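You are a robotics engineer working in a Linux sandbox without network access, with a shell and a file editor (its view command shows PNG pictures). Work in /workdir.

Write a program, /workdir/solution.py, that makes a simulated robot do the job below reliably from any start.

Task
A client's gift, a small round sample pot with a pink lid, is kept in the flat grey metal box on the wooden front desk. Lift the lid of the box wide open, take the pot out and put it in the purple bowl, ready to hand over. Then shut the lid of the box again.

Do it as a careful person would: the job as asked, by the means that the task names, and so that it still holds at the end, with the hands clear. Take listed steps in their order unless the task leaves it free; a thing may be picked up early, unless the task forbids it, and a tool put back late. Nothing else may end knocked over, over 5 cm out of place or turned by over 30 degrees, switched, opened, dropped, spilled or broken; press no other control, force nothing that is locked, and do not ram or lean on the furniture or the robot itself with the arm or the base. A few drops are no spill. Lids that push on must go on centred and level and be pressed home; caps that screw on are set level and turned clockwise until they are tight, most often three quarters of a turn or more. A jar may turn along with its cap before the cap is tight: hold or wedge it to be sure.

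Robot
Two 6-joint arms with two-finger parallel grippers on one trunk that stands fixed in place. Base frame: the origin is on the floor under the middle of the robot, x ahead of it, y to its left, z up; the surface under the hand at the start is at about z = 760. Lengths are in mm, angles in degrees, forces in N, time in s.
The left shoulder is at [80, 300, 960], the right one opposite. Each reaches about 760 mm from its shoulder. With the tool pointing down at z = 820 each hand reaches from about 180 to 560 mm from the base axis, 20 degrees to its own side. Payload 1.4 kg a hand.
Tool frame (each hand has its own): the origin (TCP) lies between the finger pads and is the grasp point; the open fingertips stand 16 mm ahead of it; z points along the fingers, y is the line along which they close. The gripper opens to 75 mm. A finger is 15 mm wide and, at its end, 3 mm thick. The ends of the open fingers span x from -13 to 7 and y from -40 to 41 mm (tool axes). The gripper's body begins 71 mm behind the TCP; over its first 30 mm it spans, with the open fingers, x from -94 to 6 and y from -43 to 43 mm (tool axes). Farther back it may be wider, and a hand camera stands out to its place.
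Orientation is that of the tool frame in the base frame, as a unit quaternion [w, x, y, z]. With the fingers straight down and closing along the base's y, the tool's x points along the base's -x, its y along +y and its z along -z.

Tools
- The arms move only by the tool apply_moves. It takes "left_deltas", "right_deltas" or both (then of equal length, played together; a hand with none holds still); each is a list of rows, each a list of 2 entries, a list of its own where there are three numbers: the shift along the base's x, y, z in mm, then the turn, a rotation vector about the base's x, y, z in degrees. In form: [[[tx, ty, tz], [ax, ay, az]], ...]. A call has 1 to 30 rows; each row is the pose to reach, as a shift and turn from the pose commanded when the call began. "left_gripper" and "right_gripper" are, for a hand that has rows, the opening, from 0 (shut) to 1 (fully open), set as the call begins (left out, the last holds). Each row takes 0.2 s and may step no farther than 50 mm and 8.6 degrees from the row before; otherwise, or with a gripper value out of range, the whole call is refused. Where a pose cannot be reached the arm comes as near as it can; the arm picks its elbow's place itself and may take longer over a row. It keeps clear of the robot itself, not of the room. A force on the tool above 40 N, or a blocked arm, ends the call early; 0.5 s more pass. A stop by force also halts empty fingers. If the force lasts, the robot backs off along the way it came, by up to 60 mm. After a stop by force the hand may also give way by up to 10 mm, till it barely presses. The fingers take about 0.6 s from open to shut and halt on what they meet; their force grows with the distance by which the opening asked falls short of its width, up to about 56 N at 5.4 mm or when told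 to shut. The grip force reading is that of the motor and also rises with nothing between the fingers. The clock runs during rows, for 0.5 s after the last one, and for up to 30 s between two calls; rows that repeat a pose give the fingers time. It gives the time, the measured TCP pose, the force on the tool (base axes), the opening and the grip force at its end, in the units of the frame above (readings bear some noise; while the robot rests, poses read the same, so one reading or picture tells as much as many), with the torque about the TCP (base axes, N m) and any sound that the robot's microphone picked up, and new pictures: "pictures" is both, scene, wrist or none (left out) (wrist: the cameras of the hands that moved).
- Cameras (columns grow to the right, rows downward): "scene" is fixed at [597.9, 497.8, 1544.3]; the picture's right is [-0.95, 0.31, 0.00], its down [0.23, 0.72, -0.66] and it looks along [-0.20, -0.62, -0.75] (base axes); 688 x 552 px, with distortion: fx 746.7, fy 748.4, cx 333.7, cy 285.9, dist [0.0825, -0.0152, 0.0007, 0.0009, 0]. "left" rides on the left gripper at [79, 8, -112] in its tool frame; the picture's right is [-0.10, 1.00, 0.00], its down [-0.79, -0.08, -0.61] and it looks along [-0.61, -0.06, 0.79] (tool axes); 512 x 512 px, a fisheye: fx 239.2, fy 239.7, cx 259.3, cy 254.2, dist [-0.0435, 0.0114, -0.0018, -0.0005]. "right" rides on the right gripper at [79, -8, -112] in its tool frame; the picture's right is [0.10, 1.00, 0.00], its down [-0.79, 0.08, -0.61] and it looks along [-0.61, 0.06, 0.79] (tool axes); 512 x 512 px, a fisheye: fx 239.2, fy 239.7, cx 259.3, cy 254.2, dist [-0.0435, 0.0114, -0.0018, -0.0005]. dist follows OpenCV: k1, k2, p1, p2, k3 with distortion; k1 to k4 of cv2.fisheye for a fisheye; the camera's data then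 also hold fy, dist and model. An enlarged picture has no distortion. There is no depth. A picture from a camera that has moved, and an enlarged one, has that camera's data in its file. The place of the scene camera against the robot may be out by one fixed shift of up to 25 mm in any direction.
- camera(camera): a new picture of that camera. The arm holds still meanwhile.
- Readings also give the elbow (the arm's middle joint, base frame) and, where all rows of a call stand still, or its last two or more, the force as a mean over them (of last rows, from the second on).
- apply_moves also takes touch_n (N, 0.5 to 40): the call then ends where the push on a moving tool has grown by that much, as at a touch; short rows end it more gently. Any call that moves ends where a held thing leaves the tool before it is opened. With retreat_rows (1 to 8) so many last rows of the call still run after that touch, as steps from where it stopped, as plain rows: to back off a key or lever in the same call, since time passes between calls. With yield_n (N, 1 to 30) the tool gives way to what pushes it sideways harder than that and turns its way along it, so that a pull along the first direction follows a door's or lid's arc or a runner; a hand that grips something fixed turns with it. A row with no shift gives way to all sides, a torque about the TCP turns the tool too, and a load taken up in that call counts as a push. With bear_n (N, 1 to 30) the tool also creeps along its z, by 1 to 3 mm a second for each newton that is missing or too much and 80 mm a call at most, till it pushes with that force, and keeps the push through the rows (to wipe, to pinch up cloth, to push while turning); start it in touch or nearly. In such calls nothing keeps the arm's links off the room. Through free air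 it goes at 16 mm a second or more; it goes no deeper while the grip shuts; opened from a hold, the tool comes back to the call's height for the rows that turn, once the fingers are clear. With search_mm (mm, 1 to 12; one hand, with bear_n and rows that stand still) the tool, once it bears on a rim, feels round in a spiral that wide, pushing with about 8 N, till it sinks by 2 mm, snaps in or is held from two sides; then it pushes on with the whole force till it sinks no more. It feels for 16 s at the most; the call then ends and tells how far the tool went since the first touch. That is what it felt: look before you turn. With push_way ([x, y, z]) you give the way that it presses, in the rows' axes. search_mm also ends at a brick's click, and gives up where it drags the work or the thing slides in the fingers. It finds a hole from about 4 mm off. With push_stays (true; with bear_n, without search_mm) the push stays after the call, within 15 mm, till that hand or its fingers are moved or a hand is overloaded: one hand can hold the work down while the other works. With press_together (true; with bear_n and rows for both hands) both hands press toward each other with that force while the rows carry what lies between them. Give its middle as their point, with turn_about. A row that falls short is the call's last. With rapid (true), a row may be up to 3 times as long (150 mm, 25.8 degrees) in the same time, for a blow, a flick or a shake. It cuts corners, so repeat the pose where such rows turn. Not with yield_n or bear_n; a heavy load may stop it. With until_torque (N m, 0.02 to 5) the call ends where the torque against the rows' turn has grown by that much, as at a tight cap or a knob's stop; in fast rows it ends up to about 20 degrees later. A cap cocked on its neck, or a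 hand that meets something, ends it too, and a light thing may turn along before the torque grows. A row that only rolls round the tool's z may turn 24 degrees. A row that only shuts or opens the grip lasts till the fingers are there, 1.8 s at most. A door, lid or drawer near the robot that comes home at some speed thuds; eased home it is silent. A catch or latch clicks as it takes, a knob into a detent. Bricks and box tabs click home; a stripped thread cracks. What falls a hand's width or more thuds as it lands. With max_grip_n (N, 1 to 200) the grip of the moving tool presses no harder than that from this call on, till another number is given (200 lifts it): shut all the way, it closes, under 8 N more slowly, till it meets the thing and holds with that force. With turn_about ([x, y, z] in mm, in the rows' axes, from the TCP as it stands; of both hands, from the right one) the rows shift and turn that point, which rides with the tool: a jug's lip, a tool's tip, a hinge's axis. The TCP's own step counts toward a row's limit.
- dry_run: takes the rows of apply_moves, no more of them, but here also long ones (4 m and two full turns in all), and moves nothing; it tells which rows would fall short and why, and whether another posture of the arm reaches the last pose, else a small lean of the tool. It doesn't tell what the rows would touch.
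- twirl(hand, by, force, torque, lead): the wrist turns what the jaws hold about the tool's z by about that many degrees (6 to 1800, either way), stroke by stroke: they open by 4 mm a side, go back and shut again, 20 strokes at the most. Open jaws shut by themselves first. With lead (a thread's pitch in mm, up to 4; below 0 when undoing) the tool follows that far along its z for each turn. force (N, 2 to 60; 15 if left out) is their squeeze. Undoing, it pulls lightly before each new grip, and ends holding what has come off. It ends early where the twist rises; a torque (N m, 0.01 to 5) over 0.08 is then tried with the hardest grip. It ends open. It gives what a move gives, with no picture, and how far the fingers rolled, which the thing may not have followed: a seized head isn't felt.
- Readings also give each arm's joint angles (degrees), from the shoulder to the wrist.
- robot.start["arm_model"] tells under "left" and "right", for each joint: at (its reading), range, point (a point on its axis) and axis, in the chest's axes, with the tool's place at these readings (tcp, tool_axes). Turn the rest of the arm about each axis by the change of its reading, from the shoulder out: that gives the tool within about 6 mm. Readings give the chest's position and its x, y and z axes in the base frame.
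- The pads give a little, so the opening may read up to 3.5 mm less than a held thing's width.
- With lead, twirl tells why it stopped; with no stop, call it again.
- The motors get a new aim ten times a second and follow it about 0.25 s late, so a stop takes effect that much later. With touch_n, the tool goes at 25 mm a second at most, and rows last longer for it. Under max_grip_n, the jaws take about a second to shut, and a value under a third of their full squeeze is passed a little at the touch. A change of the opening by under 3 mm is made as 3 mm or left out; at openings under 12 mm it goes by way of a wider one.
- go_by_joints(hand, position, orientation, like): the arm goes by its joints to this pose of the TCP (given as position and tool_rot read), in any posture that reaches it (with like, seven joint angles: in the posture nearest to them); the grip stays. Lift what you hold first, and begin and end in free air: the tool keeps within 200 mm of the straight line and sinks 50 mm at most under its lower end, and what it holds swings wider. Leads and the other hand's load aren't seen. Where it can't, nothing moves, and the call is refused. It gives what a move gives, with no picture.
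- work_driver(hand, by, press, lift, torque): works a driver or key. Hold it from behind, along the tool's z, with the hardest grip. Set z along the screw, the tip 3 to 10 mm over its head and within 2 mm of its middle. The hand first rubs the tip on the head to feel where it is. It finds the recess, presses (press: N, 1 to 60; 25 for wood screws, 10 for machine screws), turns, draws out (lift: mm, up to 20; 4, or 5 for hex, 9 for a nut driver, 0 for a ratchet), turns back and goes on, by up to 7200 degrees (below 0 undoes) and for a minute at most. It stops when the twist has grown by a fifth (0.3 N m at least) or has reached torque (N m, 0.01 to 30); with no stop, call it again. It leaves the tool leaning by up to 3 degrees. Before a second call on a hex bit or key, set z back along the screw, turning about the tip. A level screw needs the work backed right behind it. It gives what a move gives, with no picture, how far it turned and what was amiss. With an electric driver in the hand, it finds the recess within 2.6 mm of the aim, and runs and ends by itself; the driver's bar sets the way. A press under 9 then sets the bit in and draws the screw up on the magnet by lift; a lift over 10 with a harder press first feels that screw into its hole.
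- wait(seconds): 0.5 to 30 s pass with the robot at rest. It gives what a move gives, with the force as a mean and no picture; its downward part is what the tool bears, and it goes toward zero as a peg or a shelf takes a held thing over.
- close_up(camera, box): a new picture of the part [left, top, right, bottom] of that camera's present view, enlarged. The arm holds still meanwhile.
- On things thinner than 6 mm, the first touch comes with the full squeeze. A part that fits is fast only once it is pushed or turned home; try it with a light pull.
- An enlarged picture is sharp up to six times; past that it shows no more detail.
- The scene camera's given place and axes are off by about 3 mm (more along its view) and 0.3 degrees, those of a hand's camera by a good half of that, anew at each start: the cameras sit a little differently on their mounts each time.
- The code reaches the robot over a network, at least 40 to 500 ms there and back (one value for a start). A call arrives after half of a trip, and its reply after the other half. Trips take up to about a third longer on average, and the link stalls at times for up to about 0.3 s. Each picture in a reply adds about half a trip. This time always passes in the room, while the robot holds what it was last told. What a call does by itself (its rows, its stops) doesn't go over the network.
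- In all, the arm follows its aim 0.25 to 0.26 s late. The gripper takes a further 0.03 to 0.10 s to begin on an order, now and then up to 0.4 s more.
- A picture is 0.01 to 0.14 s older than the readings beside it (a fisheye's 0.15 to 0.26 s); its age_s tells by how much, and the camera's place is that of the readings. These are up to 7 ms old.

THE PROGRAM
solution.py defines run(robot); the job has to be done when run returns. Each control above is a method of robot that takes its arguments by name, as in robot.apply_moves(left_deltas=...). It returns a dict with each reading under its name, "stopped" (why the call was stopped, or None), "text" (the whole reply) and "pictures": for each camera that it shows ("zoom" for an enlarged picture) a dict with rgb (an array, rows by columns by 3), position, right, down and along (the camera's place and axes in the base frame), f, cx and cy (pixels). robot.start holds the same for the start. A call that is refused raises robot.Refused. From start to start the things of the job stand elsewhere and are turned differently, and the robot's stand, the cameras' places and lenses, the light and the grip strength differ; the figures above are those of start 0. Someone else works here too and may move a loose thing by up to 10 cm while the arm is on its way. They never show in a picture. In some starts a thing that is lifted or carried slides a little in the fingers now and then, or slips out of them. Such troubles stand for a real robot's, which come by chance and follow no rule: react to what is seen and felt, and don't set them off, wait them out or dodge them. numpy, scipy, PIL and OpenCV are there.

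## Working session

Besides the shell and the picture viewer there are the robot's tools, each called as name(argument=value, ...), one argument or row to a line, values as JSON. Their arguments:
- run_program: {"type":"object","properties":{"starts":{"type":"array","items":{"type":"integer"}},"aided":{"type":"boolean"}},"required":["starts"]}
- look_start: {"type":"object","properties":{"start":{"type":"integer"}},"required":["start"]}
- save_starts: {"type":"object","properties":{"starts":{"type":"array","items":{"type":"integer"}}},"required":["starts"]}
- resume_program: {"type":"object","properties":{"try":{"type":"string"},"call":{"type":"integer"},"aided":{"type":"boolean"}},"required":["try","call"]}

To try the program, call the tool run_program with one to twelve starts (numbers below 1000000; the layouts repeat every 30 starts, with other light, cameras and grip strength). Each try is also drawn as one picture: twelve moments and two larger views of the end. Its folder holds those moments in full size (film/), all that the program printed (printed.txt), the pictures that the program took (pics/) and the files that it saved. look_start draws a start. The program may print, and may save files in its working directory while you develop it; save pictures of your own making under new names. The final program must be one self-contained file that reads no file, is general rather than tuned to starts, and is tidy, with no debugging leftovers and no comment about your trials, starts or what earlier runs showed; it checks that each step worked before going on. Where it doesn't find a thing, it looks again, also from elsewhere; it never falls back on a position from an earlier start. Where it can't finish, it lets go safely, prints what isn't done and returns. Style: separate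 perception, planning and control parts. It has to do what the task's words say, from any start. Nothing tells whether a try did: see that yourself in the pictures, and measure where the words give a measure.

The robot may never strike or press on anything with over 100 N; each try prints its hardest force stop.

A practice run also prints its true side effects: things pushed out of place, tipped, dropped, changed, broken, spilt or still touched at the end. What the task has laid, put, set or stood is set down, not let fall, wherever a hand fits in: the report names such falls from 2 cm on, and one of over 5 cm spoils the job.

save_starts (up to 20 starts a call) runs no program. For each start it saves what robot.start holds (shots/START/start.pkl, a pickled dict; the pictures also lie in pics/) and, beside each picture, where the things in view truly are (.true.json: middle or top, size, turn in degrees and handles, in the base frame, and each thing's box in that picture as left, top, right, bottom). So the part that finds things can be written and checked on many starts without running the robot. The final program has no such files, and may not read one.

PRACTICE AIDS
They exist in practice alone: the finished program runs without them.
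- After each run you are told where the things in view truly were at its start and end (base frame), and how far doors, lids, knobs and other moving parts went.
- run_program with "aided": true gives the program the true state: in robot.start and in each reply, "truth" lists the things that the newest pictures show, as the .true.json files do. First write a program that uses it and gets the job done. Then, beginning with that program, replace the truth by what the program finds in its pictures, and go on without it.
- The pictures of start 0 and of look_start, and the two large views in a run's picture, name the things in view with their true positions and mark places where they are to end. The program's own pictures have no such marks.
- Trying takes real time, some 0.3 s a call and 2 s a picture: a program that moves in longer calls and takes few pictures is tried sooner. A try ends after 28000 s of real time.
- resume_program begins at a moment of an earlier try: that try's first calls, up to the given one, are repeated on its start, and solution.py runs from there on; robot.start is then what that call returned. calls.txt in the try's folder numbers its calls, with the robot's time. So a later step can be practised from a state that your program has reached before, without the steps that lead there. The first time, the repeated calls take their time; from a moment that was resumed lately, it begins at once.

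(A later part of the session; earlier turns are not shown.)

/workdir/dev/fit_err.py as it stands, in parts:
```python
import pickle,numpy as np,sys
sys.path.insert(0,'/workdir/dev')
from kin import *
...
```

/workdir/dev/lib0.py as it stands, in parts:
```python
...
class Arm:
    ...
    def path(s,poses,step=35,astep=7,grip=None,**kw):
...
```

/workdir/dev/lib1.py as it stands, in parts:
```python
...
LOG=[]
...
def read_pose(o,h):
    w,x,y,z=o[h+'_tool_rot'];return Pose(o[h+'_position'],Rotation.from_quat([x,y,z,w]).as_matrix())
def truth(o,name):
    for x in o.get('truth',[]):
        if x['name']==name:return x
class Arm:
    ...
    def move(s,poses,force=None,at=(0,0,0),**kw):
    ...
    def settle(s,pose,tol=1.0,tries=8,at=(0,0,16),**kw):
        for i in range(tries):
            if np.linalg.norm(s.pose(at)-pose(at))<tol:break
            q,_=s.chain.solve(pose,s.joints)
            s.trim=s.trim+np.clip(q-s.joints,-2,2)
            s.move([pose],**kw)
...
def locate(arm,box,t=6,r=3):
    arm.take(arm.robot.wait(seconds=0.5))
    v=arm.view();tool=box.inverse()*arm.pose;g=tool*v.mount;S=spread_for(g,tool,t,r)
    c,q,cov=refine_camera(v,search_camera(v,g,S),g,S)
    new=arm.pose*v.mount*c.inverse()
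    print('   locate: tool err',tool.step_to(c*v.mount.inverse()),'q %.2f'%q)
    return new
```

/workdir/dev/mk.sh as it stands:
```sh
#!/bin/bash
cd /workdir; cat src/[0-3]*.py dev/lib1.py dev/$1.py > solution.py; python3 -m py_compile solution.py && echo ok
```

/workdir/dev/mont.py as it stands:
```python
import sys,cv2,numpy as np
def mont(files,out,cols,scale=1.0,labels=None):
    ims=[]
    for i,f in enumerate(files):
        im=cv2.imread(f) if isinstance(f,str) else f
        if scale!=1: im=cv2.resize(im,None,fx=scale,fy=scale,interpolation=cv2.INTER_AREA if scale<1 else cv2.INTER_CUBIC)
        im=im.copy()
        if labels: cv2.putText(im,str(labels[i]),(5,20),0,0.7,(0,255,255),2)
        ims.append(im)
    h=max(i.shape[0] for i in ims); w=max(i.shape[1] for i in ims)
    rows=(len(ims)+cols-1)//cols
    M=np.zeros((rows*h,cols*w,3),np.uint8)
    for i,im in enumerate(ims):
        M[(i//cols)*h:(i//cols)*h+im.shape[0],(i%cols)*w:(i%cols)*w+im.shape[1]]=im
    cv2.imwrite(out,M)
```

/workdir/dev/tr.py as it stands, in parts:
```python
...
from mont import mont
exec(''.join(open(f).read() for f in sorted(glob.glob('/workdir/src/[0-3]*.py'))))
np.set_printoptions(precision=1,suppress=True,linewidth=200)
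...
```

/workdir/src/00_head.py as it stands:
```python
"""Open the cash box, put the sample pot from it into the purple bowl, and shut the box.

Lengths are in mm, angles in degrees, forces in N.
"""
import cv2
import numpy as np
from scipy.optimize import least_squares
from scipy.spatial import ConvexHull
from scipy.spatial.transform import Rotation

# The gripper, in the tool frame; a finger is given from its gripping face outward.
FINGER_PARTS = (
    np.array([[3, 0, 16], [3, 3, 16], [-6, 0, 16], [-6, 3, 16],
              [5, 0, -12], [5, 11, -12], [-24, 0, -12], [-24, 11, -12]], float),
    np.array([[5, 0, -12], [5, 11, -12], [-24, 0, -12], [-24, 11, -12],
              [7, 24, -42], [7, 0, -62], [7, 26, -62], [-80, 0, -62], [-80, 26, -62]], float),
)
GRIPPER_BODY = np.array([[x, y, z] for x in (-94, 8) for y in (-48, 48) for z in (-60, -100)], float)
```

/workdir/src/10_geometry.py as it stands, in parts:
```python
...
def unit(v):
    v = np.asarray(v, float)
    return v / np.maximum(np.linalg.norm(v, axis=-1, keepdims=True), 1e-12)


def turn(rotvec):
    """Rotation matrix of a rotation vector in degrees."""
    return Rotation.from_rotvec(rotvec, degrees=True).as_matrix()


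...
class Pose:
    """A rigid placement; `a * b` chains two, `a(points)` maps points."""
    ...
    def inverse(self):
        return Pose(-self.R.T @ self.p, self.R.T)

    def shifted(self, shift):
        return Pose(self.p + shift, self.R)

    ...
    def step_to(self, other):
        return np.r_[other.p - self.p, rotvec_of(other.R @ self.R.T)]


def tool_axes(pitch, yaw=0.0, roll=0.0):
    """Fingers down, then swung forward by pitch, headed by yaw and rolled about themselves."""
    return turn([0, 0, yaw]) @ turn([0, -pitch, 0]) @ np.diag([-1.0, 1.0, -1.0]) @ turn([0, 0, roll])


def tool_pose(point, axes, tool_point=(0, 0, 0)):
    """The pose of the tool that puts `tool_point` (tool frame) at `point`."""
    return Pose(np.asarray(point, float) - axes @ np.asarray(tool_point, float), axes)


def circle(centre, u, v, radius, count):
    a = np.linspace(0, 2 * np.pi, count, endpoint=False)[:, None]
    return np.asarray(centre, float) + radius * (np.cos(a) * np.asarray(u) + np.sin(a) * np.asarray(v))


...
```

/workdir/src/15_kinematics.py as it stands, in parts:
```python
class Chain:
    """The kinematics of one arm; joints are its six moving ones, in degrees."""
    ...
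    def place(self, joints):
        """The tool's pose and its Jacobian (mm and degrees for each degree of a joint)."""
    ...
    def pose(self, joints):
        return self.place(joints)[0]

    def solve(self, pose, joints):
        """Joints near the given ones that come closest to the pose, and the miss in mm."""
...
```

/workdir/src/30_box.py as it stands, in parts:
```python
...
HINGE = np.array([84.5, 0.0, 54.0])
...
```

```bash
cd /workdir && cat > dev/env.py <<'EOF'
import sys,glob,pickle,time,json;sys.path.insert(0,'/workdir/dev')
exec(''.join(open(f).read() for f in sorted(glob.glob('/workdir/src/[0-3]*.py'))))
np.set_printoptions(precision=1,suppress=True,linewidth=200)
from mont import mont
def rd(o,h='left'):
    q=o[h+'_tool_rot'];return Pose(o[h+'_position'],Rotation.from_quat([*q[1:],q[0]]).as_matrix())
def boxpts(x,y,z):return np.array([[a,b,c] for a in x for b in y for c in z],float)
def cyl(c0,c1,r,n=12):
    d=unit(np.subtract(c1,c0));u=unit(np.cross(d,[.3,.5,.8]));v=np.cross(d,u)
    return np.vstack([circle(c0,u,v,r,n),circle(c1,u,v,r,n)])
def hand_parts(gap,side=1):
    P=[]
    for s in(-1,1):
        for part in FINGER_PARTS:P.append((part+[0,gap/2,0])*[1,s,1])
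    P.append(boxpts((-85,-4),(-46,46),(-62,-90)))
    P.append(cyl([-44.5,0,-85],[-44.5,0,-165],31))
    P.append(cyl([-15,0,-135],[70,8*side,-120],6))
    P.append(boxpts((65,97),(8*side-16,8*side+16),(-103,-133)))
    P.append(cyl([-44.5,0,-165],[-44.5,0,-215],38))
    return P
EOF
cat > dev/ov.py <<'EOF'
from env import *
ims=[]
for run,i,h in (('012_start1',-1,'left'),('012_start1',-1,'right'),('004_start0',-1,'left'),('006_start10',1,'left')):
    o=[o for o in pickle.load(open(f'/workdir/runs/{run}/log.pkl','rb')) if 'scene' in o['pictures']][i]
    p=o['pictures']['scene'];im=cv2.resize(p['rgb'][...,::-1],None,fx=2,fy=2);im=np.clip(im*1.5,0,255).astype(np.uint8)
    R=np.array([p['right'],p['down'],p['along']]);K=np.array([[p['f'],0,p['cx']],[0,p['fy'],p['cy']],[0,0,1]]);T=rd(o,h)
    pr=lambda X:cv2.projectPoints((X-p['position'])@R.T,np.zeros(3),np.zeros(3),K,np.array(p['dist'],float))[0][:,0]*2
    for part in hand_parts(o[h+'_finger_gap'],1 if h=='left' else -1):
        cv2.polylines(im,[cv2.convexHull(pr(T(part)).astype(np.int32))],True,(0,255,0),1)
    c=pr(T(np.array([[-20,0,-100.]])))[0].astype(int);im=cv2.copyMakeBorder(im,400,400,400,400,0)
    ims.append(im[c[1]+120:c[1]+680,c[0]+80:c[0]+720])
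mont(ims,'/workdir/dev/m1.png',2)
EOF
cd dev && python3 ov.py
```

```text
(no output)
```

View /workdir/dev/m1.png

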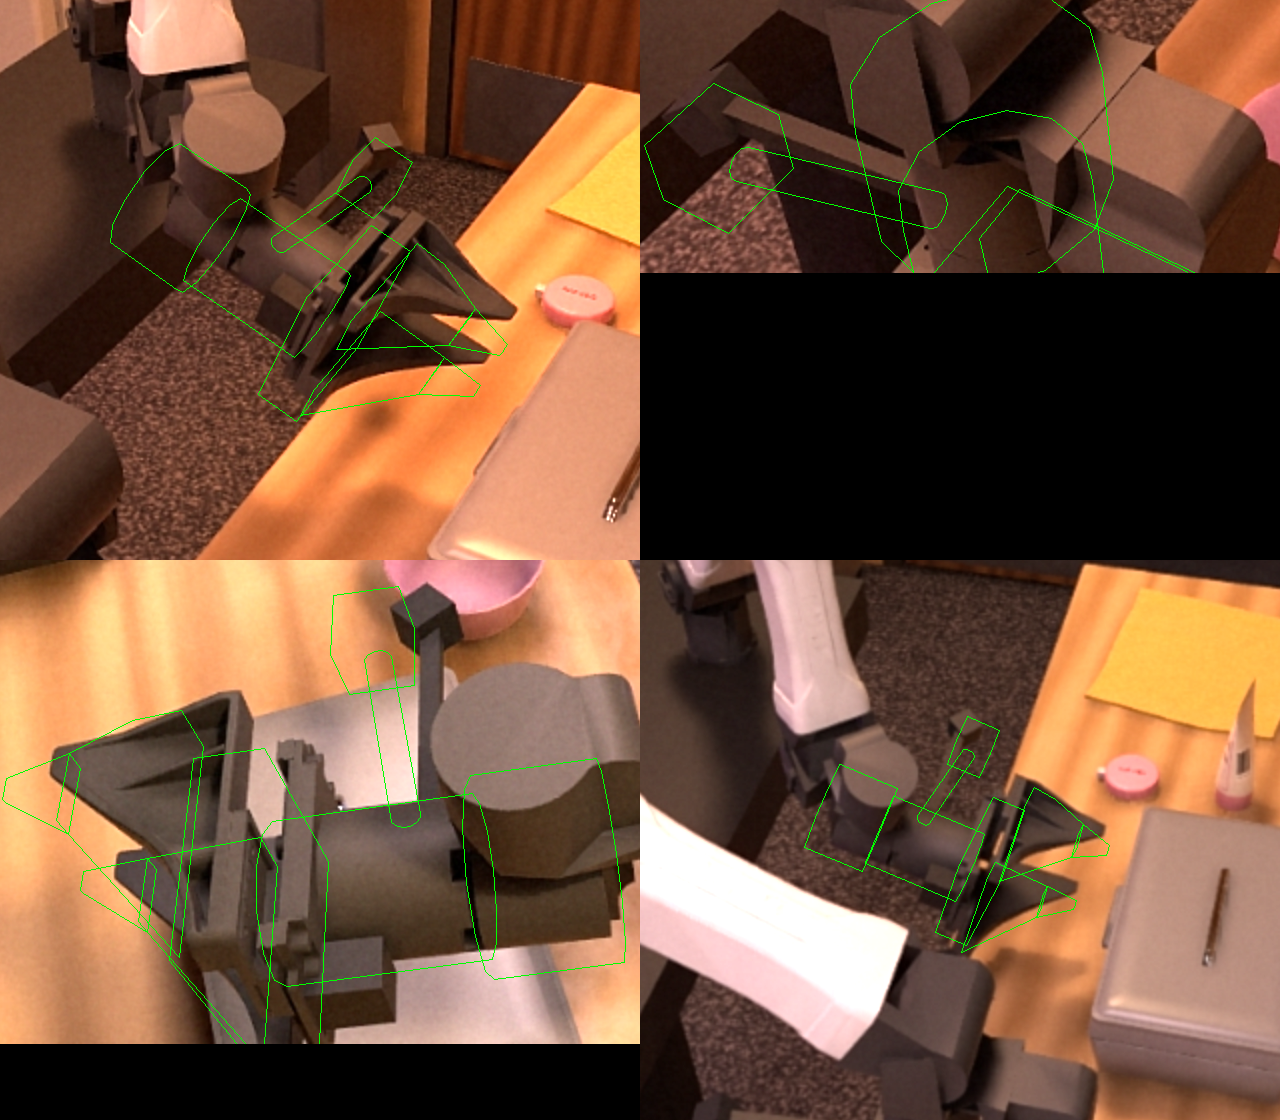

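```bash
cd /workdir/dev && cat > search2.py <<'EOF'
from env import *
from scipy.spatial import cKDTree
S=pickle.load(open('/workdir/shots/0/start.pkl','rb'))
CH={h:Chain(S,h) for h in('left','right')}
K=np.array([80,80,80,10,10,10.])
rng=np.random.default_rng(0)
def surf(c,sp=7):
    h=ConvexHull(c);out=[c]
    for s in h.simplices:
        a,b,d=c[s];n=int(np.linalg.norm(np.cross(b-a,d-a))/2/sp**2)+1
        w=rng.dirichlet([.7,.7,.7],n);out.append(w@c[s])
    return np.vstack(out)
def cloud(gap,side):
    P=hand_parts(gap,side);P[7]=boxpts((68,96),(8*side-13,8*side+13),(-105,-135))
    return np.vstack([surf(p,3 if i in(0,2) else 8) for i,p in enumerate(P)])
CL={'left':cloud(9,1),'right':cloud(0,-1)}
def joints_pts(h,q):
    c=CH[h];carried=Pose();pts=[];ax=[]
    for point,axis,R in zip(c.points,c.axes,turn(c.axes*(q-c.home)[:,None])):
        pts.append(carried(point));ax.append(carried.R@axis);carried=carried*Pose(point-R@point,R)
    return np.array(pts),np.array(ax)
def give(h,q,F,at):
    tool,J=CH[h].place(q);return np.degrees((J[:3].T@F*180/np.pi+J[3:].T@np.cross(tool.R@at,F))/1000/K)
def pinch_axes(pitch,yaw,sign):
    z=tool_axes(pitch,yaw)[:,2];y=unit(np.cross(z,[0,1,0]));y=y*np.sign(y[2])*sign
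    return np.c_[np.cross(y,z),y,z]
BOXES=[(480,171),(480,71),(530,121),(580,121),(580,71),(580,171)]
def boxdist(P):
    # distance to body+lid (lid may lift 15mm) and tab
    inset=np.clip(5.6*(1-P[:,2]/53.5),0,6)
    d=np.maximum(np.maximum(np.abs(P[:,0])-83+inset,np.abs(P[:,1])-125),P[:,2]-100)
    t=np.maximum(np.maximum(-92-P[:,0],np.abs(P[:,1])-35),np.abs(P[:,2]-70)-14)
    return d,t
def check(h,T,F,at,seed):
    worst=99;qs=[];w=0
    for bx,by in BOXES:
        q,m=CH[h].solve(T.shifted([bx+1.5,by,760]),seed)
        if m>1:return None
        g=give(h,q,F,at);c=q+g
        worst=min(worst,(c-CH[h].low).min(),(CH[h].high-c).min(),(q-CH[h].low).min()+0,(CH[h].high-q).min());qs.append(q);w=max(w,np.abs(g[3:]).max())
    return worst,w,qs
if __name__=='__main__':
  Ls=[];Rs=[];yp=10
  for pitch in(60,65,70,75):
    for yaw in(0,-10,-20,-30,-40):
        for sign in(1,-1):
            R=pinch_axes(pitch,yaw,sign);at=np.array([-1.5,0,12.]);T=tool_pose([-87.5,yp,60.5],R,at)
            P=T(CL['left']);d,_=boxdist(P);far=CL['left'][:,2]<-8
            r=check('left',T,np.array([-18,0,22.]),at,np.array([20,40,140,-65,95,-85*sign]))
            if r is None or d[far].min()<4 or P[:,2].min()<12:continue
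            print('L',pitch,yaw,sign,'margin %.0f wrist %.0f'%r[:2],r[2][0],r[2][3]);Ls.append(((pitch,yaw,sign),r,P))
  for pitch in(30,40,50,60):
    for yaw in(0,15,30,45,60):
        for roll in range(-120,121,30):
            R=tool_axes(pitch,yaw,roll);P=CL['right']@R.T
            near=CL['right'][:,2]>10
            P=P+[-78-P[near,0].max(),yp-10-(R@[-1.5,0,16])[1],2-P[near,2].min()];T=Pose(P[0]-R@CL['right'][0],R)
            d,t=boxdist(P);far=CL['right'][:,2]<-8
            bowl=np.hypot(np.maximum(np.abs(P[:,0]+55)-70,0),np.maximum(P[:,1]+205,0))-54;bowl=np.maximum(bowl,P[:,2]-56).min()
            if d[far].min()<4 or t.min()<4 or P[CL['right'][:,2]<-30,2].min()<12 or bowl<12:continue
            r=check('right',T,np.array([12,0,-18.]),np.array([-1.5,0,16.]),np.array([40,40,110,-20,90,0]))
            if r is None or r[0]<2:continue
            Rs.append(((pitch,yaw,roll),r,P,bowl,d[far].min(),t.min()))
  out=[]
  for a,ra,Pa in Ls:
    tr=cKDTree(Pa)
    for b,rb,Pb,bowl,dd,tt in Rs:
        dist=tr.query(Pb[::2])[0].min()
        ja,_=joints_pts('left',ra[2][3]);jb,_=joints_pts('right',rb[2][3])
        wd=np.linalg.norm(ja[3:,None]-jb[None,3:],axis=2).min()
        out.append((dist,a,b,ra[0],ra[1],rb[0],rb[1],wd,bowl,dd,tt))
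  print(len(Ls),len(Rs))
  for b in Rs:print('R',b[0],'margin %.0f wrist %.0f'%b[1][:2],'bowl %.0f box %.0f tab %.0f'%b[3:])
  for o in sorted(out,key=lambda o:-min(o[0],30)-min(o[3],3)*2+.3*(o[4]+o[6]))[:25]:print(o[1],o[2],'dist %.0f Lm %.0f Lw %.0f Rm %.0f Rw %.0f wrists %.0f bowl %.0f box %.0f tab %.0f'%(o[0],*o[3:]))
EOF
time python3 search2.py
```

```text
L 60 0 1 margin 18 wrist 11 [ 41.9  24.1 157.  -53.3 125.3 -65.8] [ 37.1  35.2 130.5 -39.9 121.5 -69.3]
L 60 0 -1 margin -1 wrist 16 [ 23.   24.  168.6 -70.5 109.8 102. ] [ 24.3  31.2 142.2 -51.1 110.9 102.7]
L 60 -10 1 margin 12 wrist 13 [ 37.2  23.1 162.4 -62.6 113.3 -70.5] [ 33.6  33.  135.9 -46.8 110.3 -72.6]
L 60 -10 -1 margin -4 wrist 17 [ 14.9  26.8 169.  -75.7  94.3  97.5] [ 19.2  32.3 143.1 -55.   97.9  99.7]
L 60 -20 1 margin 6 wrist 14 [ 30.9  22.1 166.  -67.6  99.4 -74.2] [ 29.4  31.3 139.5 -50.4  98.1 -75. ]
L 60 -20 -1 margin -1 wrist 18 [  7.3  28.1 167.2 -74.6  79.   93.9] [ 14.1  33.7 141.9 -55.4  84.9  97.4]
L 60 -30 1 margin 6 wrist 15 [ 23.4  20.2 167.5 -67.5  84.3 -77.2] [ 24.5  29.8 141.1 -50.7  85.2 -76.7]
L 60 -30 -1 margin 2 wrist 18 [  0.9  28.4 163.4 -68.3  65.1  90.6] [  9.6  35.2 138.8 -52.4  72.4  95.6]
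L 60 -40 1 margin 8 wrist 15 [ 15.6  17.4 166.5 -61.5  69.  -80. ] [ 19.5  28.6 140.4 -47.4  72.3 -77.9]
L 65 0 1 margin 11 wrist 13 [ 43.1  30.7 158.7 -66.8 128.2 -68.4] [ 37.8  38.6 132.7 -50.7 123.7 -71.9]
L 65 0 -1 margin -18 wrist 19 [ 23.9  34.6 169.9 -87.5 111.5 100.6] [ 24.9  35.7 144.2 -62.6 112.4 101.1]
L 65 -10 1 margin -4 wrist 16 [ 38.2  31.4 164.2 -77.7 115.3 -73. ] [ 34.2  36.9 138.2 -58.  111.8 -75. ]
L 65 -20 1 margin -13 wrist 18 [ 31.4  31.8 167.9 -84.3 100.3 -76.4] [ 29.7  35.4 141.9 -62.   98.7 -77.1]
L 65 -30 1 margin -15 wrist 18 [ 23.2  30.7 169.6 -85.2  83.8 -79.2] [ 24.4  34.1 143.7 -62.6  85.  -78.6]
L 65 -30 -1 margin -13 wrist 20 [  0.1  36.6 164.3 -82.6  63.1  90. ] [  9.2  39.3 140.3 -63.1  71.2  94.6]
L 65 -40 1 margin -7 wrist 19 [ 14.7  27.3 169.  -79.   67.2 -81.8] [ 19.   32.8 143.3 -59.5  71.  -79.7]
L 70 0 1 margin -6 wrist 16 [ 44.1  38.6 159.4 -81.1 130.8 -71.7] [ 38.4  42.8 134.  -61.8 125.7 -74.8]
17 6
R (40, 15, -120) margin 27 wrist 5 bowl 69 box 9 tab 8
R (40, 15, -90) margin 12 wrist 3 bowl 37 box 8 tab 5
R (40, 30, -120) margin 12 wrist 8 bowl 67 box 8 tab 7
R (50, 15, -90) margin 36 wrist 7 bowl 35 box 12 tab 13
R (50, 15, -60) margin 36 wrist 6 bowl 39 box 9 tab 6
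R (50, 30, -90) margin 40 wrist 10 bowl 22 box 10 tab 9
(60, 0, 1) (40, 15, -90) dist 1 Lm 18 Lw 11 Rm 12 Rw 3 wrists 35 bowl 37 box 8 tab 5
(60, -10, 1) (40, 15, -90) dist 1 Lm 12 Lw 13 Rm 12 Rw 3 wrists 20 bowl 37 box 8 tab 5
(60, -20, 1) (40, 15, -90) dist 1 Lm 6 Lw 14 Rm 12 Rw 3 wrists 38 bowl 37 box 8 tab 5
(65, 0, 1) (40, 15, -90) dist 1 Lm 11 Lw 13 Rm 12 Rw 3 wrists 43 bowl 37 box 8 tab 5
(60, 0, 1) (40, 15, -120) dist 0 Lm 18 Lw 11 Rm 27 Rw 5 wrists 28 bowl 69 box 9 tab 8
(65, 0, 1) (40, 15, -120) dist 1 Lm 11 Lw 13 Rm 27 Rw 5 wrists 29 bowl 69 box 9 tab 8
(60, -10, 1) (50, 15, -60) dist 1 Lm 12 Lw 13 Rm 36 Rw 6 wrists 26 bowl 39 box 9 tab 6
(60, 0, 1) (50, 15, -60) dist 0 Lm 18 Lw 11 Rm 36 Rw 6 wrists 23 bowl 39 box 9 tab 6
(60, 0, 1) (50, 15, -90) dist 1 Lm 18 Lw 11 Rm 36 Rw 7 wrists 34 bowl 35 box 12 tab 13
(60, -10, 1) (50, 15, -90) dist 1 Lm 12 Lw 13 Rm 36 Rw 7 wrists 35 bowl 35 box 12 tab 13
(65, 0, 1) (50, 15, -60) dist 1 Lm 11 Lw 13 Rm 36 Rw 6 wrists 26 bowl 39 box 9 tab 6
(60, -20, 1) (50, 15, -60) dist 1 Lm 6 Lw 14 Rm 36 Rw 6 wrists 37 bowl 39 box 9 tab 6
(60, -30, 1) (40, 15, -90) dist 0 Lm 6 Lw 15 Rm 12 Rw 3 wrists 34 bowl 37 box 8 tab 5
(60, -40, 1) (40, 15, -90) dist 1 Lm 8 Lw 15 Rm 12 Rw 3 wrists 30 bowl 37 box 8 tab 5
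(60, -10, 1) (40, 15, -120) dist 0 Lm 12 Lw 13 Rm 27 Rw 5 wrists 23 bowl 69 box 9 tab 8
(60, 0, 1) (40, 30, -120) dist 1 Lm 18 Lw 11 Rm 12 Rw 8 wrists 33 bowl 67 box 8 tab 7
(60, -20, 1) (40, 15, -120) dist 0 Lm 6 Lw 14 Rm 27 Rw 5 wrists 25 bowl 69 box 9 tab 8
(60, -40, 1) (40, 30, -120) dist 2 Lm 8 Lw 15 Rm 12 Rw 8 wrists 66 bowl 67 box 8 tab 7
(65, 0, 1) (40, 30, -120) dist 1 Lm 11 Lw 13 Rm 12 Rw 8 wrists 28 bowl 67 box 8 tab 7
(60, -40, 1) (50, 15, -60) dist 1 Lm 8 Lw 15 Rm 36 Rw 6 wrists 35 bowl 39 box 9 tab 6
(60, -30, 1) (50, 15, -60) dist 1 Lm 6 Lw 15 Rm 36 Rw 6 wrists 29 bowl 39 box 9 tab 6
(60, -30, 1) (40, 15, -120) dist 0 Lm 6 Lw 15 Rm 27 Rw 5 wrists 15 bowl 69 box 9 tab 8
(60, -10, 1) (40, 30, -120) dist 1 Lm 12 Lw 13 Rm 12 Rw 8 wrists 27 bowl 67 box 8 tab 7
(60, -20, 1) (50, 15, -90) dist 1 Lm 6 Lw 14 Rm 36 Rw 7 wrists 20 bowl 35 box 12 tab 13
(65, 0, 1) (50, 15, -90) dist 0 Lm 11 Lw 13 Rm 36 Rw 7 wrists 25 bowl 35 box 12 tab 13
real	0m1.208s
user	0m1.218s
sys	0m0.105s
```

```bash
cd /workdir && cat > dev/e12.py <<'EOF'
def run(robot):
    lid=truth(robot.start,'cash box lid');box=Pose(np.array(lid['pivot'])-HINGE)
    L=Arm(robot,'left');L.verbose=False;Rr=Arm(robot,'right');Rr.verbose=False
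    p=robot.start['pictures']['scene'];C=np.array(p['position']);Rc=np.array([p['right'],p['down'],p['along']])
    P=np.array([470,-150,960.]);d=unit(C-P);z=unit(np.cross(d,[0,0,1])*.6+np.cross(d,np.cross(d,[0,0,1]))*.8)
    if z[2]>0:z=-z
    for k,y in enumerate((d,np.cross(d,z))):
        R=np.c_[np.cross(y,z),y,z]
        if Rr.chain.solve(Pose(P,R),Rr.joints)[1]>2:R=R@np.diag([-1,-1,1])
        Rr.move([Pose(P,R)],grip=0 if k==0 else .3)
        c=Rc@(Rr.pose([-30,0,-60])-C);u=c[:2]/c[2]*p['f']+[p['cx'],p['cy']]
        o=robot.close_up(camera='scene',box=[int(u[0]-130),int(u[1]-130),int(u[0]+130),int(u[1]+130)]);LOG.append(dict(Rr.o,pictures=o['pictures']))
    Rr.move([Pose([400,-300,950],tool_axes(0))])
    L.move([Pose([380,300,1000],tool_axes(0)),box*tool_pose([-140,0,200],tool_axes(35))])
    R=tool_axes(50,0,90);tip=np.array([-1.5,3,16])
    def at(x,y,z):return tool_pose([x,y,z],R,tip)
    L.move([box*at(-115,60,130)],grip=0)
    L.move([box*at(-115,60,66)]);L.settle(box*at(-115,60,66),2,3)
    box=locate(L,box)
    L.move([box*at(-95,60,66)]);L.settle(box*at(-95,60,66),1.5,4)
    box=locate(L,box,3,1)
    L.move([box*at(-84,60,64)]);L.settle(box*at(-84,60,64),1,4)
    for D in (0,1,2,3,4,5,6,7,8,10,12,14):
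        L.move([box*at(-82,60,60)]*2,force=[4,0,-D],at=tip,step=8)
        P=(box.inverse()*L.pose)(tip);print('  D',D,P,L.force)
        if P[2]<38:break
    pickle.dump(LOG,open('log.pkl','wb'))
EOF
dev/mk.sh e12
```

```text
ok
```

run_program(
  starts=[0],
  aided=true,
)

```text
start 0: the program ran to its end; ended at 38 s after 32 calls; force stops 0; side effects: cash box is still touched; picture: runs/015_start0/film.png
truly, at the start (base frame, mm): cash box lid middle [578.0, 121.0, 836.0], turned to -0.0 degrees (shut 0.0, open 105.0); mask bowl middle [464.0, -100.0, 788.0], turned -77.0 degrees; gift card middle [470.0, -310.0, 760.0], turned -100.0 degrees; body tape measure middle [466.0, 350.0, 768.0], turned -180.0 degrees; tube of hand cream middle [570.0, 350.0, 825.0], turned -100.0 degrees; cash box middle [580.0, 121.0, 786.0], turned -90.0 degrees; receipt printer feed button middle [699.0, -325.0, 891.0], slid to -0.0 (shut 0.0, open 2.0); dust cloth middle [512.0, 548.0, 763.0], its own corners [[422.0, 660.0, 763.0], [399.0, 464.0, 764.0], [596.0, 440.0, 764.0], [619.0, 636.0, 764.0]], 100% lying open; card reader middle [584.0, 88.0, 804.0], turned 180.0 degrees; front desk right top drawer middle [540.0, -450.0, 621.0], slid to 0.0 (shut 0.0, open 343.0); front desk left top drawer middle [540.0, 490.0, 621.0], slid to 0.0 (shut 0.0, open 343.0); receipt printer middle [770.0, -280.0, 824.0], turned -90.0 degrees; aroma diffuser power switch middle [675.0, -546.0, 786.0], turned to -7.0 degrees (shut -7.0, open 7.0); receipt printer paper lid middle [795.0, -280.0, 879.0], turned to -0.0 degrees (shut 0.0, open 95.0); aroma diffuser lid middle [753.0, -520.0, 879.0], turned to -0.0 degrees (shut 0.0, open 100.0); aroma diffuser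 middle [746.0, -520.0, 815.0], turned -90.0 degrees
truly, at the end (base frame, mm): cash box lid middle [580.0, 121.0, 836.0], turned to -0.0 degrees (shut 0.0, open 105.0); mask bowl middle [464.0, -100.0, 788.0], turned -77.0 degrees; cash box middle [582.0, 121.0, 786.0], turned -90.0 degrees; body tape measure middle [466.0, 350.0, 768.0], turned -180.0 degrees; tube of hand cream middle [570.0, 350.0, 825.0], turned -100.0 degrees; gift card middle [470.0, -310.0, 760.0], turned -100.0 degrees; receipt printer feed button middle [699.0, -325.0, 891.0], slid to -0.0 (shut 0.0, open 2.0); tissue box middle [820.0, 320.0, 796.0], turned -88.0 degrees; dust cloth middle [512.0, 548.0, 763.0], its own corners [[422.0, 660.0, 763.0], [399.0, 464.0, 764.0], [596.0, 440.0, 764.0], [619.0, 636.0, 764.0]], 100% lying open; front desk left top drawer middle [540.0, 490.0, 621.0], slid to 0.0 (shut 0.0, open 343.0); front desk right top drawer middle [540.0, -450.0, 621.0], slid to 0.0 (shut 0.0, open 343.0); receipt printer middle [770.0, -280.0, 824.0], turned -90.0 degrees; receipt printer paper lid middle [795.0, -280.0, 879.0], turned to -0.0 degrees (shut 0.0, open 95.0); aroma diffuser power switch middle [675.0, -546.0, 786.0], turned to -7.0 degrees (shut -7.0, open 7.0); aroma diffuser lid middle [753.0, -520.0, 879.0], turned to -0.0 degrees (shut 0.0, open 100.0); aroma diffuser middle [746.0, -520.0, 815.0], turned -90.0 degrees
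truly, parts that move: cash box lid turns from 0 (shut) to 105 (open) degrees: -0 at the start, -0 to -0 on the way, -0 at the end; receipt printer feed button slides from 0 (shut) to 2 (open) mm: -0 at the start, -0 to -0 on the way, -0 at the end; front desk right top drawer slides from 0 (shut) to 343 (open) mm: 0 at the start, 0 to 0 on the way, 0 at the end; front desk left top drawer slides from 0 (shut) to 343 (open) mm: 0 at the start, 0 to 0 on the way, 0 at the end; aroma diffuser power switch turns from -7 (shut) to 7 (open) degrees: -7 at the start, -7 to -7 on the way, -7 at the end; receipt printer paper lid turns from 0 (shut) to 95 (open) degrees: -0 at the start, -0 to -0 on the way, -0 at the end; aroma diffuser lid turns from 0 (shut) to 100 (open) degrees: -0 at the start, -0 to -0 on the way, -0 at the end
   locate: tool err [-6.9 -6.  15.9 -0.2 -1.9 -0.2] q 0.85
   locate: tool err [-1.   0.9 -0.5  0.1  0.2 -0.1] q 0.88
  D 0 [-83.1  60.9  64. ] [-7.7 -0.7  2.1]
  D 1 [-82.9  61.6  63.8] [-7.7 -0.6  2.4]
  D 2 [-83.8  61.6  61.8] [-8.3  1.7  2.1]
  D 3 [-83.5  61.5  58.5] [-6.2 -0.9  3.2]
  D 4 [-83.6  61.4  58.2] [-6.2 -0.8  3.8]
  D 5 [-83.8  61.4  58. ] [-7.2  1.1  5.1]
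  D 6 [-84.   61.2  57.7] [-7.7  0.6  4.4]
  D 7 [-84.1  61.3  57.7] [-7.   0.8  5.9]
  D 8 [-84.2  61.4  57.4] [-6.7  0.8  7.2]
  D 10 [-84.4  61.7  57.1] [-7.1  1.9 10.4]
  D 12 [-84.2  61.7  57. ] [-5.7  0.2 12.2]
  D 14 [-84.4  61.8  56.6] [-7.2  1.9 15. ]
```

```bash
cd /workdir/dev && cat > prof.py <<'EOF'
from env import *
L=[o for o in pickle.load(open('/workdir/runs/015_start0/log.pkl','rb')) if 'zoom' in o['pictures']]
ims=[]
for k,o in enumerate(L):
    p=o['pictures']['zoom'];R=np.array([p['right'],p['down'],p['along']]);T=rd(o,'right')
    a,b=np.meshgrid(np.arange(-150,150,.4),np.arange(-230,60,.4))
    X=np.stack([a-30,0*a,b],-1) if k==0 else np.stack([0*a-20,a,b],-1)
    c=(T(X)-p['position'])@R.T;uv=(c[...,:2]/c[...,2:]*p['f']+[p['cx'],p['cy']]).astype(np.float32)
    im=cv2.remap(p['rgb'][...,::-1].copy(),uv,None,cv2.INTER_LINEAR);im=(255*(im/255)**.6).astype(np.uint8)
    for t in range(0,750,50):
        im[:,t:t+1]=im[:,t:t+1]//2+[0,100,0]
        if t<len(im):im[t]=im[t]//2+[0,100,0]
    ims.append(im)
mont(ims,'/workdir/dev/m1.png',2)
EOF
python3 prof.py
```

```text
(no output)
```

View /workdir/dev/m1.png

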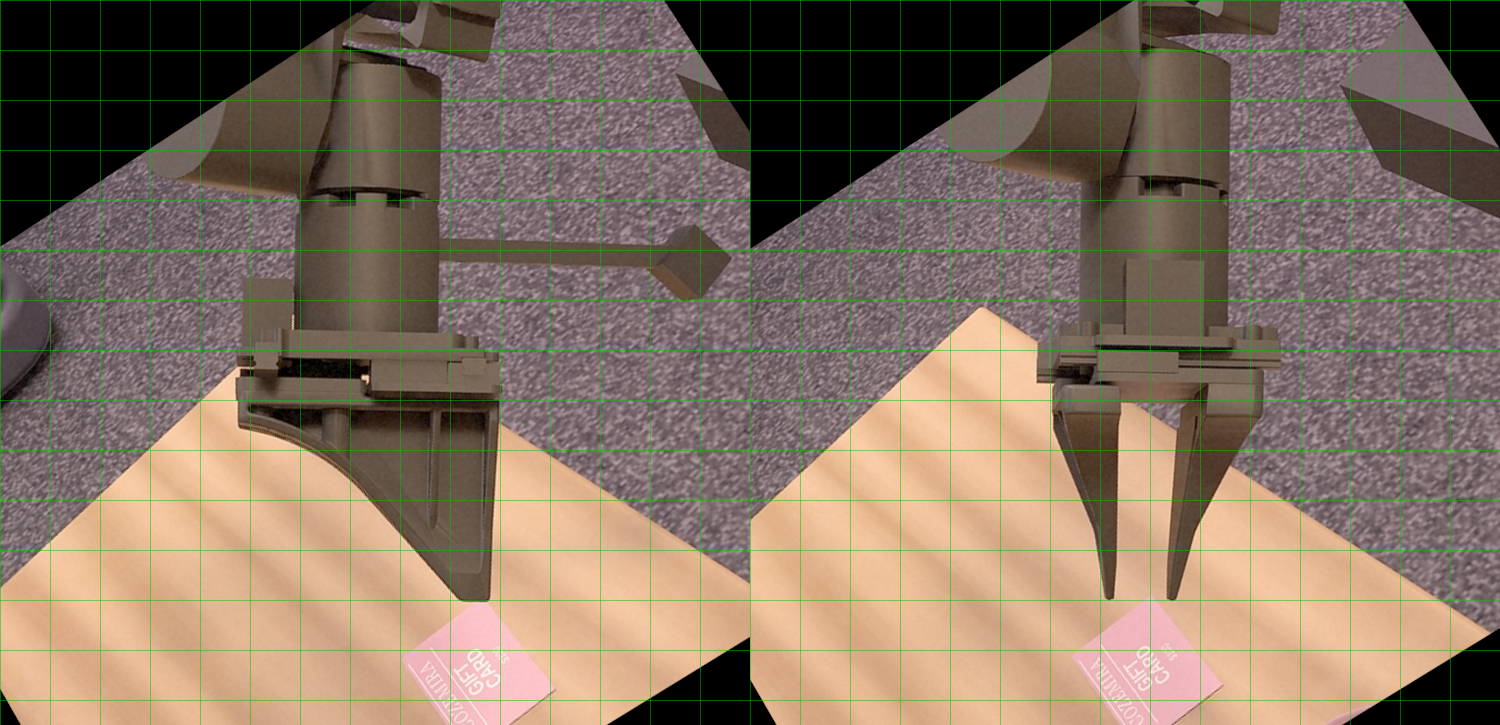

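```bash
cd /workdir && python3 - <<'EOF'
s=open('src/00_head.py').read()
i=s.index('# The gripper, in the tool frame')
s=s[:i]+'''# The gripper in the tool frame. A finger is given as cross-sections: z, x from, x to, thickness.
FINGER_SECTIONS = ((16, -6, 6, 3), (-14, -32, 7, 8), (-32, -49, 7, 14), (-53, -94, 8, 24), (-66, -94, 8, 26))
FINGER_PARTS = [np.array([[x, y, z] for z, near, far, thick in pair for x in (near, far) for y in (0, thick)], float)
                for pair in zip(FINGER_SECTIONS, FINGER_SECTIONS[1:])]
GRIPPER_BODY = np.array([[x, y, z] for x in (-94, 8) for y in (-48, 48) for z in (-64, -100)], float)


'''
open('src/00_head.py','w').write(s)
s=open('dev/env.py').read()
s=s.replace("boxpts((-85,-4),(-46,46),(-62,-90))","boxpts((-94,8),(-46,46),(-66,-92))").replace("boxpts((65,97),(8*side-16,8*side+16),(-103,-133))","boxpts((70,102),(8*side-13,8*side+13),(-104,-134))")
open('dev/env.py','w').write(s)
s=open('dev/search2.py').read()
s=s.replace(";P[7]=boxpts((68,96),(8*side-13,8*side+13),(-105,-135))","").replace("i in(0,2)","i in(0,4)")
open('dev/search2.py','w').write(s)
EOF
cd dev && cat > search3.py <<'EOF'
from search2 import *
Ls=[];Rs=[]
for pitch in(62,66,70):
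  for yaw in(10,0,-10,-20,-30):
    for sign in(1,-1):
        R=pinch_axes(pitch,yaw,sign);at=np.array([0,0,12.]);T=tool_pose([-87.5,0,60.5],R,at)
        r=check('left',T,np.array([-8,0,20.]),at,np.array([20,40,140,-65,95,-85*sign]))
        if r is None:continue
        print('L',pitch,yaw,sign,'margin %.0f wrist %.0f'%r[:2],r[2][0],r[2][3])
        for yp in(-20,0,20):Ls.append(((pitch,yaw,sign,yp),r,T(CL['left'])+[0,yp,0]))
for pitch in(30,40,50):
  for yaw in(0,15,30,45):
    for roll in(-115,-90,-60,60,90,115):
      for yc in(-70,-90,-110):
        R=tool_axes(pitch,yaw,roll);P=CL['right']@R.T;near=np.where(CL['right'][:,2]>15)[0];k=near[np.argmax(P[near,0])]
        T=Pose(np.array([-83,yc,54])-P[k],R);P=T(CL['right'])
        d,t=boxdist(P);far=CL['right'][:,2]<-8
        bowl=np.hypot(np.maximum(np.abs(P[:,0]+55)-70,0),np.maximum(P[:,1]+205,0))-54;bowl=np.maximum(bowl,P[:,2]-56).min()
        if d[far].min()<3 or t.min()<4 or bowl<12 or (P[:,0]+83+0*P[:,2])[P[:,2]>100].max()>10:continue
        r=check('right',T,np.array([7,0,-22.]),CL['right'][k],np.array([40,40,110,-20,90,0]))
        if r is None or r[0]<2:continue
        Rs.append(((pitch,yaw,roll,yc),r,P,bowl,d[far].min(),t.min()))
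print(len(Ls),len(Rs));out=[]
for a,ra,Pa in Ls:
    tr=cKDTree(Pa);ja,_=joints_pts('left',ra[2][3])
    for b,rb,Pb,bowl,dd,tt in Rs:
        dist=tr.query(Pb[::3],distance_upper_bound=60)[0].min()
        if dist<12:continue
        jb,_=joints_pts('right',rb[2][3])
        wd=np.linalg.norm(ja[3:,None]+[0,a[3],0]-jb[None,3:],axis=2).min()
        out.append((min(dist,60),a,b,ra[0],ra[1],rb[0],rb[1],wd,bowl,dd,(1.9+22*(.12+b[3]/1000))/(.12+a[3]/1000)))
for o in sorted(out,key=lambda o:-min(o[0],30)-min(o[3],3)*1.5+.3*(o[4]+o[6])-2*min(o[-1],24))[:30]:print(o[1],o[2],'dist %.0f Lm %.0f Lw %.0f Rm %.0f Rw %.0f wrists %.0f bowl %.0f box %.0f Fmax %.0f'%(o[0],*o[3:]))
EOF
time python3 search3.py
```

```text
L 62 10 1 margin 18 wrist 15 [ 47.2  27.9 148.3 -41.8 137.9 -58.7] [ 41.2  39.8 122.  -31.5 133.5 -64.4]
L 62 0 1 margin 19 wrist 15 [ 44.4  26.8 155.8 -55.9 128.1 -65.3] [ 38.8  37.1 129.5 -42.4 123.6 -69.3]
L 62 0 -1 margin -8 wrist 21 [ 25.7  27.7 168.4 -75.5 112.5 102.7] [ 26.   33.1 142.2 -54.7 112.8 102.9]
L 62 -10 1 margin 6 wrist 18 [ 39.9  26.2 161.6 -66.2 116.1 -70.1] [ 35.5  35.  135.3 -49.8 112.4 -72.6]
L 62 -10 -1 margin -15 wrist 22 [ 17.4  30.8 169.  -81.5  96.6  98.2] [ 20.8  34.3 143.1 -58.9  99.5  99.8]
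L 62 -20 1 margin -3 wrist 20 [ 33.8  25.5 165.6 -72.4 102.2 -73.7] [ 31.3  33.2 139.2 -53.9 100.  -74.9]
L 62 -20 -1 margin -12 wrist 22 [  9.5  32.  167.3 -80.9  80.7  94.7] [ 15.6  35.6 142.  -59.5  86.1  97.6]
L 62 -30 1 margin -5 wrist 20 [ 26.3  24.  167.6 -73.5  86.8 -76.6] [ 26.4  31.7 141.2 -54.8  86.8 -76.5]
L 62 -30 -1 margin -7 wrist 21 [  2.9  31.9 163.7 -74.8  66.3  91.6] [ 10.9  37.1 139.  -56.7  73.2  95.9]
L 66 10 1 margin 14 wrist 15 [ 48.1  31.9 149.6 -51.4 140.8 -61. ] [ 41.8  42.1 123.6 -39.9 135.9 -66.8]
L 66 0 1 margin 8 wrist 16 [ 45.3  32.  157.  -66.7 130.5 -67.7] [ 39.4  39.9 131.1 -51.  125.4 -71.5]
L 66 0 -1 margin -22 wrist 22 [ 26.4  35.5 169.2 -88.  114.  101.5] [ 26.4  36.8 143.5 -63.9 114.  101.4]
L 66 -10 1 margin -7 wrist 19 [ 40.7  32.8 162.8 -78.1 117.8 -72.3] [ 36.   38.2 136.9 -58.7 113.6 -74.7]
L 66 -20 1 margin -18 wrist 21 [ 34.3  33.4 166.8 -85.6 103.  -75.7] [ 31.6  36.7 140.9 -63.2 100.5 -76.8]
L 66 -30 1 margin -21 wrist 22 [ 26.3  32.7 169.  -87.6  86.6 -78.3] [ 26.4  35.3 143.  -64.3  86.7 -78.3]
L 66 -30 -1 margin -18 wrist 23 [  2.3  38.7 164.2 -86.1  64.8  91.1] [ 10.6  40.5 140.  -65.2  72.4  95.1]
L 70 10 1 margin 11 wrist 15 [ 48.9  36.6 150.5 -61.9 143.5 -63.9] [ 42.3  44.9 124.7 -48.8 138.1 -69.6]
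L 70 0 1 margin -4 wrist 18 [ 46.1  38.  157.6 -77.9 132.6 -70.5] [ 39.9  43.2 132.1 -59.9 127.1 -74.1]
54 82
(62, -30, -1, 20) (30, 30, -60, -70) dist 26 Lm -7 Lw 21 Rm 44 Rw 5 wrists 197 bowl 61 box 7 Fmax 21
(62, -30, -1, 0) (30, 30, -60, -90) dist 26 Lm -7 Lw 21 Rm 49 Rw 5 wrists 198 bowl 46 box 7 Fmax 21
(62, -30, -1, 20) (40, 15, -60, -70) dist 27 Lm -7 Lw 21 Rm 52 Rw 9 wrists 185 bowl 51 box 10 Fmax 21
(62, -30, -1, -20) (30, 30, -60, -110) dist 26 Lm -7 Lw 21 Rm 52 Rw 5 wrists 198 bowl 31 box 7 Fmax 21
(62, -30, -1, 0) (40, 15, -60, -90) dist 27 Lm -7 Lw 21 Rm 52 Rw 9 wrists 186 bowl 37 box 10 Fmax 21
(62, -30, -1, -20) (40, 15, -60, -110) dist 27 Lm -7 Lw 21 Rm 48 Rw 9 wrists 187 bowl 22 box 10 Fmax 21
(62, -30, -1, 20) (30, 30, -60, -90) dist 34 Lm -7 Lw 21 Rm 49 Rw 5 wrists 216 bowl 46 box 7 Fmax 18
(62, -30, -1, 0) (30, 30, -60, -70) dist 18 Lm -7 Lw 21 Rm 44 Rw 5 wrists 178 bowl 61 box 7 Fmax 25
(62, -30, -1, -20) (30, 30, -60, -90) dist 18 Lm -7 Lw 21 Rm 49 Rw 5 wrists 178 bowl 46 box 7 Fmax 26
(62, -30, -1, 20) (40, 0, -60, -90) dist 32 Lm -7 Lw 21 Rm 48 Rw 8 wrists 175 bowl 44 box 6 Fmax 18
(62, -30, -1, 20) (30, 45, -60, -90) dist 30 Lm -7 Lw 21 Rm 50 Rw 7 wrists 233 bowl 37 box 5 Fmax 18
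(62, -30, -1, 20) (40, 15, -60, -90) dist 33 Lm -7 Lw 21 Rm 52 Rw 9 wrists 205 bowl 37 box 10 Fmax 18
(62, -30, -1, 0) (30, 30, -60, -110) dist 34 Lm -7 Lw 21 Rm 52 Rw 5 wrists 216 bowl 31 box 7 Fmax 18
(62, -30, -1, 20) (30, 30, -90, -90) dist 29 Lm -7 Lw 21 Rm 37 Rw 8 wrists 214 bowl 37 box 7 Fmax 18
(62, -30, -1, 0) (40, 0, -60, -110) dist 32 Lm -7 Lw 21 Rm 53 Rw 8 wrists 176 bowl 27 box 6 Fmax 18
(62, -30, -1, 20) (40, 45, -60, -90) dist 34 Lm -7 Lw 21 Rm 43 Rw 13 wrists 244 bowl 31 box 8 Fmax 18
(62, -30, -1, 0) (30, 45, -60, -110) dist 30 Lm -7 Lw 21 Rm 49 Rw 7 wrists 233 bowl 27 box 5 Fmax 18
(62, -30, -1, 0) (40, 15, -60, -110) dist 33 Lm -7 Lw 21 Rm 48 Rw 9 wrists 206 bowl 22 box 10 Fmax 18
(62, -30, -1, 20) (40, 30, -90, -90) dist 31 Lm -7 Lw 21 Rm 36 Rw 14 wrists 223 bowl 29 box 11 Fmax 18
(62, -30, -1, 20) (30, 0, -90, -90) dist 27 Lm -7 Lw 21 Rm 35 Rw 7 wrists 173 bowl 47 box 9 Fmax 18
(62, -30, -1, 0) (30, 0, -90, -90) dist 21 Lm -7 Lw 21 Rm 35 Rw 7 wrists 155 bowl 47 box 9 Fmax 21
(62, -30, -1, 0) (30, 30, -90, -110) dist 29 Lm -7 Lw 21 Rm 35 Rw 8 wrists 215 bowl 27 box 7 Fmax 18
(62, -30, -1, 20) (50, 45, -60, -70) dist 24 Lm -7 Lw 21 Rm 36 Rw 18 wrists 235 bowl 33 box 10 Fmax 21
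(62, -30, -1, 0) (40, 45, -60, -110) dist 34 Lm -7 Lw 21 Rm 39 Rw 13 wrists 244 bowl 24 box 8 Fmax 18
(62, -30, -1, -20) (30, 0, -90, -110) dist 21 Lm -7 Lw 21 Rm 41 Rw 7 wrists 156 bowl 28 box 9 Fmax 21
(62, -30, -1, 0) (50, 45, -60, -90) dist 24 Lm -7 Lw 21 Rm 33 Rw 18 wrists 235 bowl 23 box 10 Fmax 21
(62, -30, -1, 20) (50, 45, -60, -90) dist 40 Lm -7 Lw 21 Rm 33 Rw 18 wrists 255 bowl 23 box 10 Fmax 18
(62, -30, -1, 0) (40, 30, -90, -110) dist 31 Lm -7 Lw 21 Rm 34 Rw 14 wrists 223 bowl 23 box 11 Fmax 18
(62, -10, 1, 20) (50, 15, 60, -110) dist 21 Lm 6 Lw 18 Rm 29 Rw 18 wrists 165 bowl 16 box 6 Fmax 15
(62, -30, -1, -20) (50, 45, -60, -110) dist 24 Lm -7 Lw 21 Rm 29 Rw 18 wrists 235 bowl 17 box 10 Fmax 21
real	0m5.747s
user	0m5.686s
sys	0m0.120s
```

```bash
cd /workdir && cat > dev/e13.py <<'EOF'
TAB=np.array([-87.5,0,60.5]);PIN=np.array([0,0,12.5])
def lidinfo(L,tag):
    t=truth(L.o,'cash box lid');lag=L.chain.solve(L.command,L.joints)[0]-L.joints
    if t:print('  ',tag,'LID',t['now'],t['pivot'],t['handles'][0],'gap',L.gap,'F',L.force,[l for l in L.o['text'].split('\n') if 'ound' in l or 'hear' in l])
    return t
def hold(Rr,box):
    R=tool_axes(42,90,90);tip=np.array([0,3,16])
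    def at(y,z):return tool_pose([-60,y,z],R,tip)
    Rr.move([Pose([400,-280,980],tool_axes(10,20)),box*at(-165,150)],grip=0)
    Rr.move([box*at(-150,95)]);Rr.settle(box*at(-150,95),2,3)
    box=locate(Rr,box)
    Rr.move([box*at(-137,70)]);Rr.settle(box*at(-137,70),1.5,4)
    box=locate(Rr,box,3,1)
    Rr.move([box*at(-126,65)]);Rr.settle(box*at(-126,65),1,4)
    out=[]
    for D in (0,2,4,6,9,12,16,20):
        Rr.move([box*at(-124.5,58)]*2,force=[0,3+.1*D,-D],at=tip,step=8)
        P=(box.inverse()*Rr.pose)(tip);out.append(P[1:])
        if P[2]<40:break
    print('   hold',np.array(out).T,Rr.force)
    def release():
        Rr.move([Rr.pose],step=10);Rr.move([box*at(-150,95),box*at(-190,190)])
    return release
def pinch_tab(L,box,y,pitch):
    R=tool_axes(pitch,0,90)
    grasp=tool_pose(TAB+[0,y,0],R,PIN)
    pre=grasp.shifted([-25,0,-8])
    L.move([box*pre.shifted([-10,0,80])],grip=0.7)
    L.move([box*pre]);L.settle(box*pre,2,3)
    box=locate(L,box)
    pre=grasp.shifted([-12,0,0])
    L.move([box*pre]);L.settle(box*pre,1.5,4)
    box=locate(L,box,3,1)
    L.move([box*pre],grip=0.25)
    for dx in (-7,-3,0,1):
        L.move([box*grasp.shifted([dx,0,0])]);L.trim=L.trim+np.clip(L.aim-L.joints,-1,1)*.5
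    L.move([box*grasp.shifted([1,0,0])]*3,grip=0,pictures='wrist')
    print('   tool in box',grasp.step_to(box.inverse()*L.pose),L.gap,truth(L.o,'cash box lid')['pivot'])
    return box
def run(robot):
    lid=truth(robot.start,'cash box lid');box=Pose(np.array(lid['pivot'])-HINGE)
    L=Arm(robot,'left');L.verbose=False;Rr=Arm(robot,'right');Rr.verbose=False
    L.move([Pose([380,300,1000],tool_axes(0)),box*tool_pose([-160,60,200],tool_axes(35))])
    release=hold(Rr,box);y=-22
    box=pinch_tab(L,box,y,67)
    held=L.pose;L.trim=L.trim*0
    for f in (4,6,8,10,12,14,16,18,20,22,25):
        o=L.move([held]*2,force=[-0.3*f,0,f],at=PIN,step=8,pictures='wrist')
        t=lidinfo(L,f)
        if t['now']>2.5 or t['handles'][0][2]>830 or L.gap<3:break
    L.move([L.pose],force=[0,0,3],at=PIN)
    release()
    pickle.dump(LOG,open('log.pkl','wb'))
EOF
dev/mk.sh e13
```

```text
ok
```

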